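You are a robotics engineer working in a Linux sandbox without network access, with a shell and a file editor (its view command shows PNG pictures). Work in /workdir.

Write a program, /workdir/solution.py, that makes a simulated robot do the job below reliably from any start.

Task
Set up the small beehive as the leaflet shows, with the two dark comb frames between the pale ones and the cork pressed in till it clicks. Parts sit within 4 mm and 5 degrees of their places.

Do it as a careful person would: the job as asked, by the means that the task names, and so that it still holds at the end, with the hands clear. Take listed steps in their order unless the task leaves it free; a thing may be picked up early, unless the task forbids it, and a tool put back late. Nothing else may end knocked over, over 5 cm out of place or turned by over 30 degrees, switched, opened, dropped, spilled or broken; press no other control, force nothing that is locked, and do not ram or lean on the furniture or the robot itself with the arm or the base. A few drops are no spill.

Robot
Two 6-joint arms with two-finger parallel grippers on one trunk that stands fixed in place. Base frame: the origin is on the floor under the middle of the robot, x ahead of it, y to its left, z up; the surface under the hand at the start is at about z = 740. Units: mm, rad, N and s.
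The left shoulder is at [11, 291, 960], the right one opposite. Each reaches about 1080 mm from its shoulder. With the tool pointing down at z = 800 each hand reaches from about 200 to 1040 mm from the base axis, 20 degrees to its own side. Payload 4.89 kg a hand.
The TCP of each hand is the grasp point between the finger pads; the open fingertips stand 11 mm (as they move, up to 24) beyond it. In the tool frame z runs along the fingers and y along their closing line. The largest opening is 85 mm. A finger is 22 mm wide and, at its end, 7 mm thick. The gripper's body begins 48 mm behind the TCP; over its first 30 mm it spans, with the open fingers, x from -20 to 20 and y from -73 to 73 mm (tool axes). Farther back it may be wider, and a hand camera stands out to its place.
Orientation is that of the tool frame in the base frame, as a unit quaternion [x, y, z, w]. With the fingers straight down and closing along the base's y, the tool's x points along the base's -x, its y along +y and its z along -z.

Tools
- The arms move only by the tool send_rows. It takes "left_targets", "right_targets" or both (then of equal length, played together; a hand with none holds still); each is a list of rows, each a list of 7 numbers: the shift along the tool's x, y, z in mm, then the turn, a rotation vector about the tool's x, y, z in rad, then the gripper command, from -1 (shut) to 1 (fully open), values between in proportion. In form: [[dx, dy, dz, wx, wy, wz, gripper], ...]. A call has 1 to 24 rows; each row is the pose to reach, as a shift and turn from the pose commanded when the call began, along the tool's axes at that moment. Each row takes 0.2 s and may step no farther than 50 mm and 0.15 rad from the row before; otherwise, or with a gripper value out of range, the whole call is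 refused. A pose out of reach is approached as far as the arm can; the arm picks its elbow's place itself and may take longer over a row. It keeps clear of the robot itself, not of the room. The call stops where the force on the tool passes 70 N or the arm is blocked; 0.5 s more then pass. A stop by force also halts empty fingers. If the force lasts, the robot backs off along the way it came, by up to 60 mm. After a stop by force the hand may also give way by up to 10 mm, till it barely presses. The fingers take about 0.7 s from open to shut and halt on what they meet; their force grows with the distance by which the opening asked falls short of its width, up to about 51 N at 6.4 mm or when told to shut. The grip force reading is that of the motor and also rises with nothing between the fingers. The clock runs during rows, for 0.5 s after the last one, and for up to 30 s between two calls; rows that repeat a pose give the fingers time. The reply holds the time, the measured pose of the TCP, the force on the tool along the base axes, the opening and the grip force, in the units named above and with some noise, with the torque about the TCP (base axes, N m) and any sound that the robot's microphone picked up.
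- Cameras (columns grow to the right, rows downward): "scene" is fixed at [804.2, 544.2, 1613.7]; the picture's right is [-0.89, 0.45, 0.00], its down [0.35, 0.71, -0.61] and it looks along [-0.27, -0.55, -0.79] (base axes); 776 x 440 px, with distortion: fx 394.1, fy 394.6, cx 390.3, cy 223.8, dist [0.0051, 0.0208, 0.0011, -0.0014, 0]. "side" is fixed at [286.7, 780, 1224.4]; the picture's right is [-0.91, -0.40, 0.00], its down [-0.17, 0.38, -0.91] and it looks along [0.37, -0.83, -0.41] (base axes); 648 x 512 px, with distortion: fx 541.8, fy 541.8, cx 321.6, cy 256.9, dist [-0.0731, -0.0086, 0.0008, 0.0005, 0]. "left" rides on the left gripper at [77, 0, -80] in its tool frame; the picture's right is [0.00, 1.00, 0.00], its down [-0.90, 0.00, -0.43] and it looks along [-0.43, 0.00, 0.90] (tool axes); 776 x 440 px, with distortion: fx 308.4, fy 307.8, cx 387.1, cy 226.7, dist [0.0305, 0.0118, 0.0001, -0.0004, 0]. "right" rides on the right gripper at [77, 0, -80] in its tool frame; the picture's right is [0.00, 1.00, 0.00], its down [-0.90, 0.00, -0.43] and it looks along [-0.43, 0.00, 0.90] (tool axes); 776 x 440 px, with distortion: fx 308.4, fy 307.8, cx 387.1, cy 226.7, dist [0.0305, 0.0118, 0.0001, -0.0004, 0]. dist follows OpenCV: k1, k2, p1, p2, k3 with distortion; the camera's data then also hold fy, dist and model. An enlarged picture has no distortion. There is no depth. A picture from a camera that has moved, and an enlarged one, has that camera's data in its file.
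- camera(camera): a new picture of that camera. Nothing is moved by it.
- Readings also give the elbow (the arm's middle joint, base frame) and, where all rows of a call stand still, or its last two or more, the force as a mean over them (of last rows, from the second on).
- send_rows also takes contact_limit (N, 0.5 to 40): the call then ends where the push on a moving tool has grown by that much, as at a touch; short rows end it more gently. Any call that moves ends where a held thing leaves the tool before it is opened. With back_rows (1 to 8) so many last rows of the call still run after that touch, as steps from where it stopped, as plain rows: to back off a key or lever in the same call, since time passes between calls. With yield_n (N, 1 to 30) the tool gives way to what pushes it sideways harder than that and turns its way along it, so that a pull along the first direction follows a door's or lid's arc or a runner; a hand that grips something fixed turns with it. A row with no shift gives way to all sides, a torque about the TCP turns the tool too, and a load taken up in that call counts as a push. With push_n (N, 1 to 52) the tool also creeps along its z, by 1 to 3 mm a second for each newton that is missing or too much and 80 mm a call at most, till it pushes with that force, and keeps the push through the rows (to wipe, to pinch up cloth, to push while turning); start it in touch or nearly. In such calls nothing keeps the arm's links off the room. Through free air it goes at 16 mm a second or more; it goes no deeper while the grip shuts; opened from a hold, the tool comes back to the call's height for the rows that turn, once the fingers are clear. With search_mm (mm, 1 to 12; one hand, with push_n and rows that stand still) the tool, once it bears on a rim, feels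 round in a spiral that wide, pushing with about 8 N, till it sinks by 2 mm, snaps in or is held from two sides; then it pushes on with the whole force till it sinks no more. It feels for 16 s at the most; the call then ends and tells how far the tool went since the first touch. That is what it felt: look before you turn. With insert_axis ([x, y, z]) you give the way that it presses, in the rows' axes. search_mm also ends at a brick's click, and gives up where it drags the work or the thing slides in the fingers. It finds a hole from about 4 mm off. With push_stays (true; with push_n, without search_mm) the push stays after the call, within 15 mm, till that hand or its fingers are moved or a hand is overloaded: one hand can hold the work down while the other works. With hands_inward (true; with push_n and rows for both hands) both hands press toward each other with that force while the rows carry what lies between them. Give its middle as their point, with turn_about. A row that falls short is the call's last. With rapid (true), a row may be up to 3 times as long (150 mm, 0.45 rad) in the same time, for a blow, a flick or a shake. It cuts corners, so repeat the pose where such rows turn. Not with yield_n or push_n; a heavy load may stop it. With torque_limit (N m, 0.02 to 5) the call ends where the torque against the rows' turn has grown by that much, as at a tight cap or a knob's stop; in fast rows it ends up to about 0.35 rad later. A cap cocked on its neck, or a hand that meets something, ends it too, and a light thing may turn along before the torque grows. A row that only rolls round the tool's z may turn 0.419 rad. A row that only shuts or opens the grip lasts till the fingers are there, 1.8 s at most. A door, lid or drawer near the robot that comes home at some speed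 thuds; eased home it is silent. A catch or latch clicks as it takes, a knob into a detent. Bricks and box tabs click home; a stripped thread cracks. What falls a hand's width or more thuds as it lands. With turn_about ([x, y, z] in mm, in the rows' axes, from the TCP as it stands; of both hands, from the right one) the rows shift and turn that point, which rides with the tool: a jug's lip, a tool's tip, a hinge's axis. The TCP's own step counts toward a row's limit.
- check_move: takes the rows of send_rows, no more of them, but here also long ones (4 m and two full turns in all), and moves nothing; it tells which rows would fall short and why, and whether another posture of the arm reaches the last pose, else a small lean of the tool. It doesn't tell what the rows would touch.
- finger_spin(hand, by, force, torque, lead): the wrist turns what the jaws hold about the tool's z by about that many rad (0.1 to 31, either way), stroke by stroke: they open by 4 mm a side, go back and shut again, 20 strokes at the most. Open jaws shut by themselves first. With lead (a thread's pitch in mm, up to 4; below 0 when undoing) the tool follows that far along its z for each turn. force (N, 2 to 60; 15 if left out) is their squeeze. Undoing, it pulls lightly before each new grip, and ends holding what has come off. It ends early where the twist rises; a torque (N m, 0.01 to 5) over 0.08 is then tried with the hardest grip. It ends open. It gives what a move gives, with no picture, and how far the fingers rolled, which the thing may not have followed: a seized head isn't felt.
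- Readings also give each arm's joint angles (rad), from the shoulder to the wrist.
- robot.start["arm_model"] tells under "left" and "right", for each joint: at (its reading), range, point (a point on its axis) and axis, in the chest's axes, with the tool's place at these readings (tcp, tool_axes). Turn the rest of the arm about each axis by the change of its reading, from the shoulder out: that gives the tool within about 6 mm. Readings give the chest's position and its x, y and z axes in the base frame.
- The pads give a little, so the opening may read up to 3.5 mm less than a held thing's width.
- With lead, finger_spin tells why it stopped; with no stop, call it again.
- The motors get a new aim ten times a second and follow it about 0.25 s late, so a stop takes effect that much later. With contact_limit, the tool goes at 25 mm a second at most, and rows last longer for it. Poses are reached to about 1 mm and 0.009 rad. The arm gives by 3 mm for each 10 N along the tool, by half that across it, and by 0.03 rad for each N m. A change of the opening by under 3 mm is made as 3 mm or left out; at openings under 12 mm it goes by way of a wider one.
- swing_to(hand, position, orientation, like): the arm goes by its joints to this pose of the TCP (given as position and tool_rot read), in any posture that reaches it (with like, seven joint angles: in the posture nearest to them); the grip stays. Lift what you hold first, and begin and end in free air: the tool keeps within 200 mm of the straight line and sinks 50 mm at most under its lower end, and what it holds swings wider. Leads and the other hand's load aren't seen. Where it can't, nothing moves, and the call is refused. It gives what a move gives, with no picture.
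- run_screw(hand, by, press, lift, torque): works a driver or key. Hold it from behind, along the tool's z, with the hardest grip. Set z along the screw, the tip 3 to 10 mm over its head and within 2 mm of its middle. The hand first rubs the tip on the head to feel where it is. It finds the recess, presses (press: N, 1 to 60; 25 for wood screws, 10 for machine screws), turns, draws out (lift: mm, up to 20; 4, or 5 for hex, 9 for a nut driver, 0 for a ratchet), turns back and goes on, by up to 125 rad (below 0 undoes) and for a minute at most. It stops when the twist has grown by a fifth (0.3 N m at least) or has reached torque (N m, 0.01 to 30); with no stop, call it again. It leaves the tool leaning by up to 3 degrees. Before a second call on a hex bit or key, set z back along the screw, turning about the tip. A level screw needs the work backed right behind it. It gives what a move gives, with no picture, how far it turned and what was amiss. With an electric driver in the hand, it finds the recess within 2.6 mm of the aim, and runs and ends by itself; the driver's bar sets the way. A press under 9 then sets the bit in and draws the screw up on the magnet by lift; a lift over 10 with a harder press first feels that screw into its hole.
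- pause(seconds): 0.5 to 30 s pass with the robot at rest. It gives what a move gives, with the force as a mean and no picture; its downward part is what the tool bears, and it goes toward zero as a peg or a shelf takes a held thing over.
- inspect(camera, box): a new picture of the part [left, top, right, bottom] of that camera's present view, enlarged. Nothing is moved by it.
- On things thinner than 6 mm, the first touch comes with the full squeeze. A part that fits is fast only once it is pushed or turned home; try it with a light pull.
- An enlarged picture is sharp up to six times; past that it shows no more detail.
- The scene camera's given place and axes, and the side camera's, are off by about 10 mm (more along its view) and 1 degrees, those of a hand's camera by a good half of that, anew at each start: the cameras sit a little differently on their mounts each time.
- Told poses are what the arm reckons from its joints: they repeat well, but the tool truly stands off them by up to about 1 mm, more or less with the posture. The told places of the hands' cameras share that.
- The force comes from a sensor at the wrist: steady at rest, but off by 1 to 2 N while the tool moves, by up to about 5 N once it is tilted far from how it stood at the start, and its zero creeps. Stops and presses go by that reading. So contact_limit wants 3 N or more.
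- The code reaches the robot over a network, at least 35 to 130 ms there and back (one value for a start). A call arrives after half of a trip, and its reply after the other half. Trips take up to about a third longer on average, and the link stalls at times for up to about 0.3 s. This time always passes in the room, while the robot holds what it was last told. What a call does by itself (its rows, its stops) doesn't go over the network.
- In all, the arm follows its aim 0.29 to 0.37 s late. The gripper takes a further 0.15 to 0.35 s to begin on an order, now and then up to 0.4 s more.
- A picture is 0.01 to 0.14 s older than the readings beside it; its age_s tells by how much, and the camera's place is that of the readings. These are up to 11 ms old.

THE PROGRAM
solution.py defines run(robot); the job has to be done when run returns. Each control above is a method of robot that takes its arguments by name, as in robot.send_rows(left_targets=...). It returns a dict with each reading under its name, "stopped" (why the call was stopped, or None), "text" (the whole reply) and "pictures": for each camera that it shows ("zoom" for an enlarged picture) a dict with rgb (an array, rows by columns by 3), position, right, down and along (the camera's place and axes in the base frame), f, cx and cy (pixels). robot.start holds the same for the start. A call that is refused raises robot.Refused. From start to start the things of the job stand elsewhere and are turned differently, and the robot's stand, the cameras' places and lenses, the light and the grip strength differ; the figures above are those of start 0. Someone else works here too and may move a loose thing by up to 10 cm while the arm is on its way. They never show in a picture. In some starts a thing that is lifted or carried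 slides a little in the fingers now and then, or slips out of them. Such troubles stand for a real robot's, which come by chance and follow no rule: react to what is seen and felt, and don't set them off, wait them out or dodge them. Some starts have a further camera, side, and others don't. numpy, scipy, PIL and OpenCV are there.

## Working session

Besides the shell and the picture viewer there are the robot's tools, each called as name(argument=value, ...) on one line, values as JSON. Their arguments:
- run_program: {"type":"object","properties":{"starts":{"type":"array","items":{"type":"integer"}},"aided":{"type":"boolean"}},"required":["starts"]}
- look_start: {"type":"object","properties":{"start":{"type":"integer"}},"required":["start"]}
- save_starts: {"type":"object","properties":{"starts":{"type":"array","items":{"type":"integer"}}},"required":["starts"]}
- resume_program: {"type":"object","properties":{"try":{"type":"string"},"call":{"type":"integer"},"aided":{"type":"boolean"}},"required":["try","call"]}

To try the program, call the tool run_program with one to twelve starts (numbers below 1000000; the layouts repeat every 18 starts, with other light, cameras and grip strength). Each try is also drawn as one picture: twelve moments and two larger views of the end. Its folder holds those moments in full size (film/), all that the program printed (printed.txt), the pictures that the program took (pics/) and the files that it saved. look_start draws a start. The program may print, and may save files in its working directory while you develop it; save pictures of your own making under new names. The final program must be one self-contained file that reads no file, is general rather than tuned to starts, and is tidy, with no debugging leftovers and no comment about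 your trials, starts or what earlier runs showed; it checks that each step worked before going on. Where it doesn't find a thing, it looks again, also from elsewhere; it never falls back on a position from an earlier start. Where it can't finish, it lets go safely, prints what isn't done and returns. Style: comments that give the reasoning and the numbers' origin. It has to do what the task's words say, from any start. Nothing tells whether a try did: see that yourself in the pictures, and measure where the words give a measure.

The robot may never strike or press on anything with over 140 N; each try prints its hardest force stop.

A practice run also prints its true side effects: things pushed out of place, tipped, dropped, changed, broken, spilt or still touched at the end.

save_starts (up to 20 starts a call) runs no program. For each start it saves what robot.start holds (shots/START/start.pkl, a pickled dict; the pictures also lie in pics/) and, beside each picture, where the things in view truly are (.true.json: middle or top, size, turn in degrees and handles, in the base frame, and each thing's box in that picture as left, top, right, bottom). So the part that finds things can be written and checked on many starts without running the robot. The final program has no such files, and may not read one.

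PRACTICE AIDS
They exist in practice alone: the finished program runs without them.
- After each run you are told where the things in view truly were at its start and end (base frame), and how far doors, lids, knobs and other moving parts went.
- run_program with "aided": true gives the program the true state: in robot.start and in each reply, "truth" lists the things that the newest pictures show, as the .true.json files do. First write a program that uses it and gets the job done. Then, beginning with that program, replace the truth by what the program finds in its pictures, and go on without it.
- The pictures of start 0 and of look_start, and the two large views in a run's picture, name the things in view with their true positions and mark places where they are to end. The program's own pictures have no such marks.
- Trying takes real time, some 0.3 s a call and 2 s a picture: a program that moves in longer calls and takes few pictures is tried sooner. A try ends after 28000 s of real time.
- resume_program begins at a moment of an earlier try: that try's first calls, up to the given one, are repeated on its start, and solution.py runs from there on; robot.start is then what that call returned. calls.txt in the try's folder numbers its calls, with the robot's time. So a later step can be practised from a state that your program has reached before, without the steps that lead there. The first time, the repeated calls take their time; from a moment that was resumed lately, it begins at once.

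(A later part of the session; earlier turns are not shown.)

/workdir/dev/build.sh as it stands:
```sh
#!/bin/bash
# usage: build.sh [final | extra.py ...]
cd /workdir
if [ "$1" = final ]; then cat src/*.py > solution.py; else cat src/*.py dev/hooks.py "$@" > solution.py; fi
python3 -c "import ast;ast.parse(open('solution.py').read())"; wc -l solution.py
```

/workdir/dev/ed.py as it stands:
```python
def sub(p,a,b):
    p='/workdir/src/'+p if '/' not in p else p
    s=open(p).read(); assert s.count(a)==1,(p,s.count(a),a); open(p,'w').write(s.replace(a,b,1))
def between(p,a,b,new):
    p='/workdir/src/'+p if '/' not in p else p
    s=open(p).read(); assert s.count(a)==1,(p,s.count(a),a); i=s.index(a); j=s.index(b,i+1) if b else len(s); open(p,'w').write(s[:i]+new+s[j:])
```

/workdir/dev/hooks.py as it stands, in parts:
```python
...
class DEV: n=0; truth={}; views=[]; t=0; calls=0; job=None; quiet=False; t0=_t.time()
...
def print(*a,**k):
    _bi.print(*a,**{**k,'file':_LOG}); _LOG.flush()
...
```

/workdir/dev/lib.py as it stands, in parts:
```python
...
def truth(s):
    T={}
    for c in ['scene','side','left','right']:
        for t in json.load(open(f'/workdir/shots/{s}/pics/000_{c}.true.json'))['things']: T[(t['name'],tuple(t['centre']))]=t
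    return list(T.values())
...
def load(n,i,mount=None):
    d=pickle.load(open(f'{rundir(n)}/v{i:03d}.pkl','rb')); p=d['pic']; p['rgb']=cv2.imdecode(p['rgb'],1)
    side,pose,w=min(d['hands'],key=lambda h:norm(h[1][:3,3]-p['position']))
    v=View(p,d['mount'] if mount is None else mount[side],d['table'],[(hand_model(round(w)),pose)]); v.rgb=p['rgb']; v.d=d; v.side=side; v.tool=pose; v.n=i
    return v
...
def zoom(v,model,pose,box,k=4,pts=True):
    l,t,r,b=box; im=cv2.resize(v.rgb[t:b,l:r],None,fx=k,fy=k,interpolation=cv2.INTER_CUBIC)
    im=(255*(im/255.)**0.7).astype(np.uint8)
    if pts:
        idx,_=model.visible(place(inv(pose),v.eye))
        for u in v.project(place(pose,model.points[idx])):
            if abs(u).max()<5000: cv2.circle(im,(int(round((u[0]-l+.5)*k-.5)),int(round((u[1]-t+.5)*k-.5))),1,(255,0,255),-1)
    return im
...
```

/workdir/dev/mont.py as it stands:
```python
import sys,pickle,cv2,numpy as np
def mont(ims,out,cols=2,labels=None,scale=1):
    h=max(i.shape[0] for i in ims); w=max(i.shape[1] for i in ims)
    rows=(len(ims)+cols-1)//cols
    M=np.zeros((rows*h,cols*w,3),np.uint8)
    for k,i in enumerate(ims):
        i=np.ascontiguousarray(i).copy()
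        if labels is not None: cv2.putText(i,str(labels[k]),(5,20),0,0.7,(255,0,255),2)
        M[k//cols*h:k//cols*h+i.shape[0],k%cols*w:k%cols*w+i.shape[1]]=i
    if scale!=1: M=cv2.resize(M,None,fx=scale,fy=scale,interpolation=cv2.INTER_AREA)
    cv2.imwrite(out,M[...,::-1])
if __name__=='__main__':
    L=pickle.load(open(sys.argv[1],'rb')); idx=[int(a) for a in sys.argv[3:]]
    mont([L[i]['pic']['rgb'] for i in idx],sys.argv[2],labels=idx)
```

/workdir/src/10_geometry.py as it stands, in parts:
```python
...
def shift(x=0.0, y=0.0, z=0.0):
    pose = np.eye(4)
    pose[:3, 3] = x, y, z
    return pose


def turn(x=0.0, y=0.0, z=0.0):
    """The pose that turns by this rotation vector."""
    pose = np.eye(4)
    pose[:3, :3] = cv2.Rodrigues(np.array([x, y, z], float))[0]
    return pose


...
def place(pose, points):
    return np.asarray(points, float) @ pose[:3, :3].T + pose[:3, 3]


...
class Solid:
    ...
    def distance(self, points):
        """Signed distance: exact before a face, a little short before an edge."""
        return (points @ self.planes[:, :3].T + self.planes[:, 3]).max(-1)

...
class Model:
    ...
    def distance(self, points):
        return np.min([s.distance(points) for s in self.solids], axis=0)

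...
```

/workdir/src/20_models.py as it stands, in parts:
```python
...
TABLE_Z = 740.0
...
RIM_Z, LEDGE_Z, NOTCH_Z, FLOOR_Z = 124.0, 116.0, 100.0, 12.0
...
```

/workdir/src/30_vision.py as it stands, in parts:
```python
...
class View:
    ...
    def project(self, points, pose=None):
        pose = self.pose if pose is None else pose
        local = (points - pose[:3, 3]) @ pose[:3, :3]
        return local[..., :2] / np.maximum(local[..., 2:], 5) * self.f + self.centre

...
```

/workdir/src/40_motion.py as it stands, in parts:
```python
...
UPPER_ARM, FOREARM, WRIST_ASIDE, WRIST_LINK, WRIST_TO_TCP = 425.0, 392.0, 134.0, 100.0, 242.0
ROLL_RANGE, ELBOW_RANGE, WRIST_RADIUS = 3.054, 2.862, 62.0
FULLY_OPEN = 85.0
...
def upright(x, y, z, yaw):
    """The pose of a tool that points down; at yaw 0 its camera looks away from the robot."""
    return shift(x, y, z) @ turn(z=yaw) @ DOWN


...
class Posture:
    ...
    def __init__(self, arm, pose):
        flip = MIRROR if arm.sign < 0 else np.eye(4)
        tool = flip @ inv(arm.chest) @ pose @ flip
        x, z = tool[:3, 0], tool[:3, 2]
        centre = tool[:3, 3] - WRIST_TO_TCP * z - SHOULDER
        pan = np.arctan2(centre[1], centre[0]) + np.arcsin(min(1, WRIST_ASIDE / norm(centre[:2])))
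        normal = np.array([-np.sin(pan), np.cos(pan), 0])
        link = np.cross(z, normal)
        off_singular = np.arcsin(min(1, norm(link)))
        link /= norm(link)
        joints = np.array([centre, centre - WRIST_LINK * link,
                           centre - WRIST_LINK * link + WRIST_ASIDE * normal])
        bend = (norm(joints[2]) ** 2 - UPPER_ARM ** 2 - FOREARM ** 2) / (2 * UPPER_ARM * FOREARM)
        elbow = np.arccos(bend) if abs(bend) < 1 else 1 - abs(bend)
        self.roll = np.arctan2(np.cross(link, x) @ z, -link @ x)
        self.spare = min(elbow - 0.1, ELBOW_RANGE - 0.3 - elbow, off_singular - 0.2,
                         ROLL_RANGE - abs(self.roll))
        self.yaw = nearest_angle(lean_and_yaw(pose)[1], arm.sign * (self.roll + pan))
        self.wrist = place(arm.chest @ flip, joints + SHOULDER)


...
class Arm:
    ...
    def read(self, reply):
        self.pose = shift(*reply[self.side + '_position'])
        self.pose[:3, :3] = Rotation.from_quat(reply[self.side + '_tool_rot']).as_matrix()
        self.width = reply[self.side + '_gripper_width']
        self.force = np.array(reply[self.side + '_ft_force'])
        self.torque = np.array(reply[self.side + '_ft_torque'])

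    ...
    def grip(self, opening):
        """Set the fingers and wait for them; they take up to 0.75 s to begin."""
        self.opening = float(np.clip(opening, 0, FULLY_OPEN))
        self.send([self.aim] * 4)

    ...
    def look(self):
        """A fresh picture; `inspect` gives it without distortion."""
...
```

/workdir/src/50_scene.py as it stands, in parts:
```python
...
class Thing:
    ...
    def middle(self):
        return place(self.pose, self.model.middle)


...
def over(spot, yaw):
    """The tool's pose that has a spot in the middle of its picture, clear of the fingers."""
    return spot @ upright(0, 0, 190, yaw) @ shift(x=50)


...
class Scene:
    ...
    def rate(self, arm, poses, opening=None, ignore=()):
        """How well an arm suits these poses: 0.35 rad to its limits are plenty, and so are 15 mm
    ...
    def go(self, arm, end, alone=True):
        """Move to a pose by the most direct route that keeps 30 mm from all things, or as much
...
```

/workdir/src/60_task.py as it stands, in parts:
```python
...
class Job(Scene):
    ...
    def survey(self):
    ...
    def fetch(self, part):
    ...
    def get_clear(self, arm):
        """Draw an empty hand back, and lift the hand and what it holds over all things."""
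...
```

View /workdir/pics/a.png

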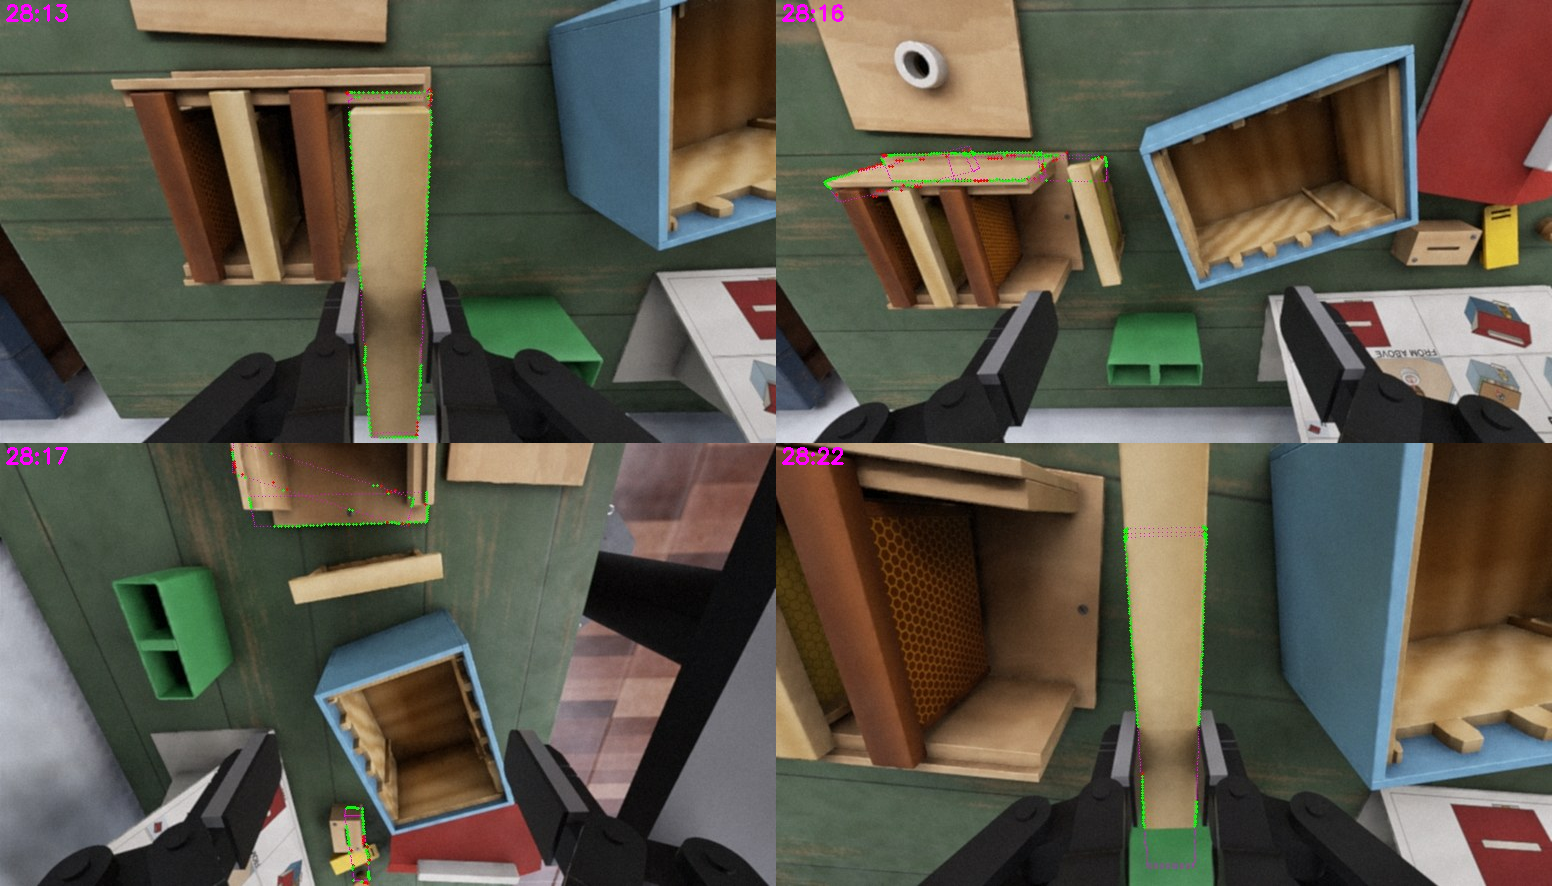

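```bash
cd /workdir && python3 - <<'E'
exec(open('dev/ed.py').read())
sub('src/40_motion.py',"ROLL_RANGE, ELBOW_RANGE, WRIST_RADIUS = 3.054, 2.862, 62.0","ROLL_RANGE, WRIST_RADIUS = 3.054, 62.0\n# check_move tells that the arm meets the trunk when its elbow folds farther than this.\nELBOW_RANGE = 2.77")
sub('src/40_motion.py',"ELBOW_RANGE - 0.3 - elbow","ELBOW_RANGE - elbow")
E
cat > dev/drops0.py <<'E'
def dev_run(robot):
    J=Job(robot); J.survey()
    rng=np.random.default_rng(int(abs(J.box.pose[0,3])))
    used=[]
    for k,part in enumerate((J.pale[0],J.dark[0],J.feeder,J.cork,J.gate,J.board)):
        try:
            arm=J.fetch(part)
            onbox = (k==int(rng.integers(2)) and not any(u[2] for u in used)) or part is J.board
            for n in range(400):
                xy=J.box.pose[:2,3]+rng.uniform(-110,110,2) if onbox else rng.uniform((380,-600),(800,600))
                if not onbox and n<300 and min([norm(xy-u[:2]) for u in used]+[t.model.distance(place(inv(t.pose),[[*xy,760]]))[0]+90 for t in J.things if t.pose is not None and t is not part])<170-n/6: continue
                ax=rng.normal(size=2); ax*=rng.uniform(0.3,0.7)/norm(ax)*(0.2 if onbox else 1)
                pose=shift(*xy,1000)@turn(*ax,0)@upright(0,0,0,rng.uniform(-3,3))
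                if J.rate(arm,[pose],arm.width)>1: break
            J.go(arm,pose); arm.held=None; arm.grip(85); robot.pause(seconds=1.5)
            spot=shift(*part.middle[:2],TABLE_Z+RIM_Z); part.pose=None; used.append(np.r_[spot[:2,3],onbox])
            opts=[[over(spot,y)@shift(*d) for d in ((20,-130,0),(110,0,0),(20,130,0))] for y in np.arange(8)*np.pi/4]
            for p in max(opts,key=lambda ps:J.rate(arm,ps,85)):
                J.go(arm,p); v=arm.look()
            print('DROP',part.name,v.n-2,spot[:2,3],[t for t in DEV.truth['now'] if t['name'].split()[-1]==part.name.split()[-1]])
        except Setback as e:
            print('SKIP',e)
            for a in J.arms: a.held=None; J.get_clear(a)
E
dev/build.sh dev/drops0.py
```

```text
1707 solution.py
```

run_program(starts=[0,4,8,15], aided=true)

```text
start 0: the program ran to its end; ended at 317 s after 141 calls; force stops 0; side effects: hive frame on the floor; picture: runs/018_start0/film.png
truly, at the start (base frame, mm): hive box middle [564.0, -111.0, 802.0], turned -110.0 degrees; foundation frame middle [660.0, -315.0, 798.0], turned -90.0 degrees; comb frame middle [660.0, -365.0, 798.0], turned -90.0 degrees; comb frame middle [660.0, -465.0, 798.0], turned -90.0 degrees; foundation frame middle [660.0, -415.0, 798.0], turned -90.0 degrees; syrup feeder middle [739.0, 50.0, 790.0], turned -7.0 degrees; entrance gate middle [638.0, 137.0, 744.0], turned 178.0 degrees; crown board middle [484.0, -403.0, 752.0], turned -87.0 degrees; hive roof middle [495.0, 225.0, 786.0], turned -90.0 degrees; cork middle [634.0, 384.0, 753.0], turned -159.0 degrees; leaflet middle [910.0, 181.0, 873.0], turned -82.0 degrees
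truly, at the end (base frame, mm): hive box middle [564.0, -111.0, 802.0], turned -110.0 degrees; foundation frame middle [788.0, -399.0, 755.0], turned -180.0 degrees; comb frame middle [490.0, -449.0, 11.0], turned -144.0 degrees; comb frame middle [660.0, -465.0, 798.0], turned -90.0 degrees; foundation frame middle [660.0, -415.0, 798.0], turned -90.0 degrees; syrup feeder middle [621.0, -628.0, 761.0], turned -134.0 degrees; entrance gate middle [638.0, 137.0, 744.0], turned 178.0 degrees; crown board middle [484.0, -404.0, 752.0], turned -87.0 degrees; hive roof middle [495.0, 225.0, 786.0], turned -90.0 degrees; cork middle [598.0, 497.0, 757.0], turned -12.0 degrees
END calls 141 pics 43 sim 316.5 real 592 cpu 69

start 4: the program ran to its end; ended at 290 s after 127 calls; force stops 0; side effects: hive frame on the floor; hive gate on the floor; picture: runs/018_start4/film.png
truly, at the start (base frame, mm): hive box middle [619.0, 36.0, 802.0], turned 28.0 degrees; foundation frame middle [760.0, -215.0, 798.0], turned -90.0 degrees; comb frame middle [760.0, -265.0, 798.0], turned -90.0 degrees; comb frame middle [760.0, -365.0, 798.0], turned -90.0 degrees; foundation frame middle [760.0, -315.0, 798.0], turned -90.0 degrees; syrup feeder middle [820.0, -143.0, 790.0], turned -90.0 degrees; entrance gate middle [849.0, 481.0, 744.0], turned -173.0 degrees; crown board middle [588.0, -283.0, 752.0], turned -91.0 degrees; hive roof middle [627.0, 388.0, 786.0], turned 83.0 degrees; cork middle [778.0, 388.0, 753.0], turned 59.0 degrees
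truly, at the end (base frame, mm): 
END calls 127 pics 43 sim 289.6 real 565 cpu 68

start 8: the program ran to its end; ended at 408 s after 177 calls; force stops 0; side effects: hive frame on the floor; hive feeder on the floor; hive feeder was dropped, not set down; hive frame was dropped, not set down; hive crown was dropped, not set down; picture: runs/018_start8/film.png
truly, at the start (base frame, mm): hive box middle [662.0, -22.0, 802.0], turned -94.0 degrees; foundation frame middle [710.0, -215.0, 798.0], turned -90.0 degrees; comb frame middle [710.0, -265.0, 798.0], turned -90.0 degrees; comb frame middle [710.0, -365.0, 798.0], turned -90.0 degrees; foundation frame middle [710.0, -315.0, 798.0], turned -90.0 degrees; syrup feeder middle [778.0, 186.0, 790.0], turned 17.0 degrees; entrance gate middle [641.0, 534.0, 744.0], turned 51.0 degrees; crown board middle [533.0, -314.0, 752.0], turned -98.0 degrees; hive roof middle [567.0, 285.0, 786.0], turned -89.0 degrees; cork middle [791.0, 521.0, 753.0], turned 77.0 degrees; leaflet middle [959.0, 294.0, 873.0], turned -82.0 degrees
truly, at the end (base frame, mm): 
END calls 177 pics 59 sim 407.4 real 747 cpu 73

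start 15: the program ran to its end; ended at 357 s after 140 calls; force stops 0; side effects: none; picture: runs/018_start15/film.png
truly, at the start (base frame, mm): hive box middle [579.0, -41.0, 802.0], turned 0.0 degrees; foundation frame middle [610.0, -215.0, 798.0], turned -90.0 degrees; comb frame middle [610.0, -265.0, 798.0], turned -90.0 degrees; comb frame middle [610.0, -365.0, 798.0], turned -90.0 degrees; foundation frame middle [610.0, -315.0, 798.0], turned -90.0 degrees; syrup feeder middle [651.0, 190.0, 790.0], turned 47.0 degrees; entrance gate middle [657.0, 358.0, 766.0], turned 1.0 degrees; crown board middle [439.0, -343.0, 752.0], turned -88.0 degrees; hive roof middle [456.0, 255.0, 786.0], turned -88.0 degrees; cork middle [582.0, 441.0, 753.0], turned 73.0 degrees; leaflet middle [869.0, 244.0, 873.0], turned -80.0 degrees
truly, at the end (base frame, mm): hive box middle [580.0, -41.0, 802.0], turned 0.0 degrees; foundation frame middle [648.0, -494.0, 751.0], turned 67.0 degrees; comb frame middle [403.0, -90.0, 751.0], turned 14.0 degrees; comb frame middle [610.0, -365.0, 798.0], turned -90.0 degrees; foundation frame middle [610.0, -315.0, 798.0], turned -90.0 degrees; syrup feeder middle [753.0, 514.0, 761.0], turned 19.0 degrees; entrance gate middle [657.0, 358.0, 766.0], turned 1.0 degrees; crown board middle [439.0, -345.0, 752.0], turned -88.0 degrees; hive roof middle [456.0, 255.0, 786.0], turned -88.0 degrees; cork middle [563.0, 342.0, 757.0], turned -88.0 degrees
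CRASH ValueError('matmul: Input operand 0 does not have enough dimensions (has 0, gufunc core with signature (n?,k),(k,m?)->(n?,m?) requires 1)')
END calls 140 pics 47 sim 356.5 real 649 cpu 78
```

```bash
cd /workdir && for s in 0 4 8 15; do echo == $s; grep -h "^DROP\|^SKIP" runs/018_start$s/log.txt | cut -c1-60; done; grep -h "^DROP" runs/018_start0/log.txt | head -1 | cut -c1-900; cat dev/vm.py; tail -5 runs/018_start15/log.txt
```

```text
== 0
DROP first pale frame 17 [ 808.79 -150.98] [{'name': 'founda
DROP first dark frame 23 [351.01 -75.39] [{'name': 'foundati
DROP feeder 29 [ 551.77 -606.45] [{'name': 'syrup feeder', '
DROP cork 35 [607.24 533.12] [{'name': 'cork', 'centre': [59
SKIP the gate slid in the fingers
SKIP the crown board slipped out of the fingers
== 4
DROP first pale frame 14 [682.11 110.94] [{'name': 'foundati
DROP first dark frame 20 [ 405.54 -570.27] [{'name': 'founda
DROP feeder 26 [811.86 -83.22] [{'name': 'syrup feeder', 'ce
DROP cork 32 [492.24 162.71] []
DROP gate 38 [452.71 484.92] []
SKIP the crown board is not where it was
== 8
DROP first pale frame 26 [ 433.27 -567.7 ] [{'name': 'founda
DROP first dark frame 32 [ 747.3  -607.21] [{'name': 'founda
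DROP feeder 38 [463.07  37.9 ] [{'name': 'syrup feeder', 'ce
DROP cork 44 [489.21 570.34] []
DROP gate 50 [780.08 472.49] []
DROP crown board 56 [782.07 -92.5 ] []
== 15
DROP first pale frame 26 [ 749.61 -436.85] [{'name': 'founda
DROP first dark frame 32 [ 368.19 -102.98] [{'name': 'founda
DROP feeder 38 [740.31 544.27] [{'name': 'syrup feeder', 'ce
DROP cork 44 [600.68 457.14] [{'name': 'cork', 'centre': [56
DROP first pale frame 17 [ 808.79 -150.98] [{'name': 'foundation frame', 'centre': [788.0, -399.0, 755.0], 'size': [22.0, 144.0, 92.0], 'yaw': -180.0, 'tilt': 95, 'foot_top_z': [740.0, 769.0]}, {'name': 'comb frame', 'centre': [660.0, -365.0, 798.0], 'size': [22.0, 144.0, 92.0], 'yaw': -90.0, 'tilt': 0, 'foot_top_z': [752.0, 844.0]}, {'name': 'comb frame', 'centre': [660.0, -465.0, 798.0], 'size': [22.0, 144.0, 92.0], 'yaw': -90.0, 'tilt': 0, 'foot_top_z': [752.0, 844.0]}, {'name': 'foundation frame', 'centre': [660.0, -415.0, 798.0], 'size': [22.0, 144.0, 92.0], 'yaw': -90.0, 'tilt': 0, 'foot_top_z': [752.0, 844.0]}]
import sys,cv2,glob
sys.path.insert(0,'/workdir/dev')
from mont import mont
ims=[];lab=[]
for a in sys.argv[1:]:
    if ':' in a:
        r,s=a.split(':'); d=glob.glob(f'/workdir/runs/{int(r):03d}_start{s or "*"}')[0]; tag=s
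    else: ims.append(cv2.imread(f'{d}/v{int(a):03d}.jpg')[...,::-1]); lab.append(f'{tag}:{a}')
mont(ims,'/workdir/pics/a.png',labels=lab)
                            ~~~~~~~~~~~~^^^^^^^^^^^^^^^^^^
  File "solution.py", line 1286, in takings
    pick = part.pose @ grip.pose
           ~~~~~~~~~~^~~~~~~~~~~
ValueError: matmul: Input operand 0 does not have enough dimensions (has 0, gufunc core with signature (n?,k),(k,m?)->(n?,m?) requires 1)
```

```bash
cd /workdir && cat dev/mont.py | head -20; python3 - <<'E'
import sys,cv2
sys.path.insert(0,'dev')
from mont import mont
L=[(0,18),(0,24),(0,30),(0,36),(4,15),(4,21),(4,27),(4,33),(8,27),(8,33),(8,39),(8,57),(15,27),(15,33),(15,39),(15,45)]
ims=[cv2.resize(cv2.imread(f'runs/018_start{s}/v{i:03d}.jpg'),(388,220),interpolation=cv2.INTER_AREA) for s,i in L]
for im,(s,i) in zip(ims,L): cv2.putText(im,f'{s}:{i}',(3,16),0,.55,(255,0,255),2)
import numpy as np
cv2.imwrite('pics/a.png',np.vstack([np.hstack(ims[k:k+4]) for k in range(0,16,4)]))
E
```

```text
import sys,pickle,cv2,numpy as np
def mont(ims,out,cols=2,labels=None,scale=1):
    h=max(i.shape[0] for i in ims); w=max(i.shape[1] for i in ims)
    rows=(len(ims)+cols-1)//cols
    M=np.zeros((rows*h,cols*w,3),np.uint8)
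    for k,i in enumerate(ims):
        i=np.ascontiguousarray(i).copy()
        if labels is not None: cv2.putText(i,str(labels[k]),(5,20),0,0.7,(255,0,255),2)
        M[k//cols*h:k//cols*h+i.shape[0],k%cols*w:k%cols*w+i.shape[1]]=i
    if scale!=1: M=cv2.resize(M,None,fx=scale,fy=scale,interpolation=cv2.INTER_AREA)
    cv2.imwrite(out,M[...,::-1])
if __name__=='__main__':
    L=pickle.load(open(sys.argv[1],'rb')); idx=[int(a) for a in sys.argv[3:]]
    mont([L[i]['pic']['rgb'] for i in idx],sys.argv[2],labels=idx)
```

View /workdir/pics/a.png

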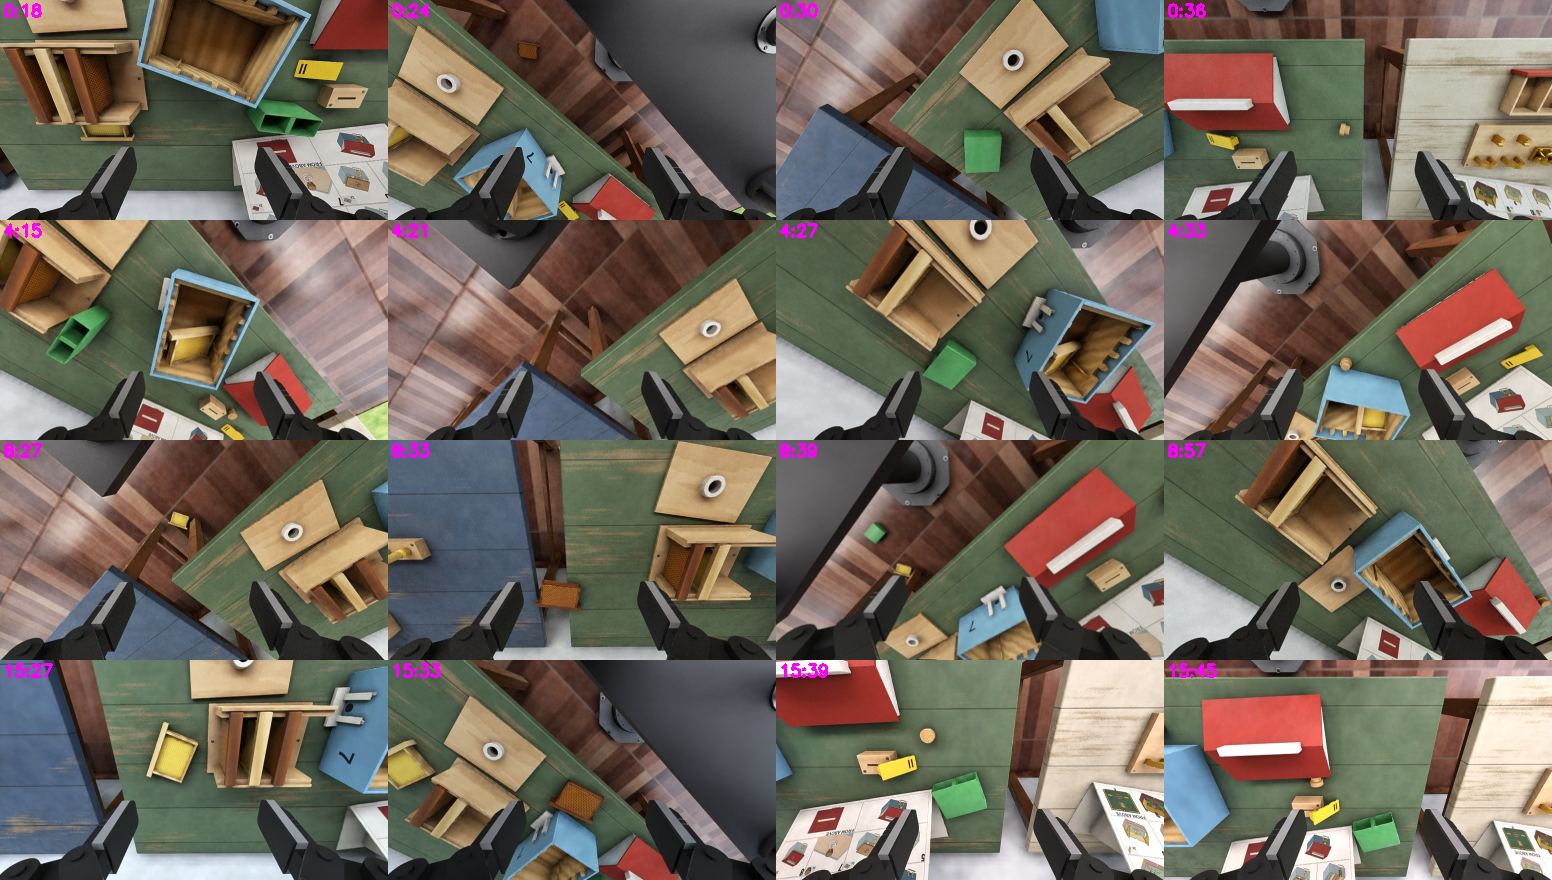

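```bash
cd /workdir && python3 - <<'E'
exec(open('dev/lib.py').read())
ims=[]
for i,c in ((26,(648,-494,751)),(27,(648,-494,751)),(28,(648,-494,751)),(32,(403,-90,751)),(33,(403,-90,751)),(34,(403,-90,751))):
    v=load('18:15',i); u=v.project(np.array(c,float)).round().astype(int)
    l,t=max(0,u[0]-85),max(0,u[1]-85)
    ims.append(zoom(v,None,None,(l,t,l+170,t+170),3,False)); print(i,u,v.eye)
mont(ims,'pics/a.png',3)
v=load('18:15',27); u=v.project(np.array((648,-494,758.))).round().astype(int); print(v.logs[u[1]-12:u[1]+12,u[0]-12:u[0]+12].reshape(-1,3).mean(0))
v=load('18:15',33); u=v.project(np.array((403,-90,758.))).round().astype(int); print(np.percentile(v.logs[u[1]-12:u[1]+12,u[0]-12:u[0]+12].reshape(-1,3),[5,50,95],axis=0))
E
```

```text
26 [453 118] [ 609.71 -568.3  1132.46]
27 [345 194] [ 519.21 -438.1  1131.26]
28 [228 121] [ 610.   -307.41 1131.03]
32 [477 226] [ 362.32 -294.18 1131.64]
33 [380 283] [ 207.02 -266.58 1131.94]
34 [281 227] [ 178.62 -110.38 1131.84]
[ 0.27 -0.56  0.82]
[[ 0.64 -0.78  0.18]
 [ 0.66 -0.68  0.23]
 [ 0.7  -0.62  0.28]]
```

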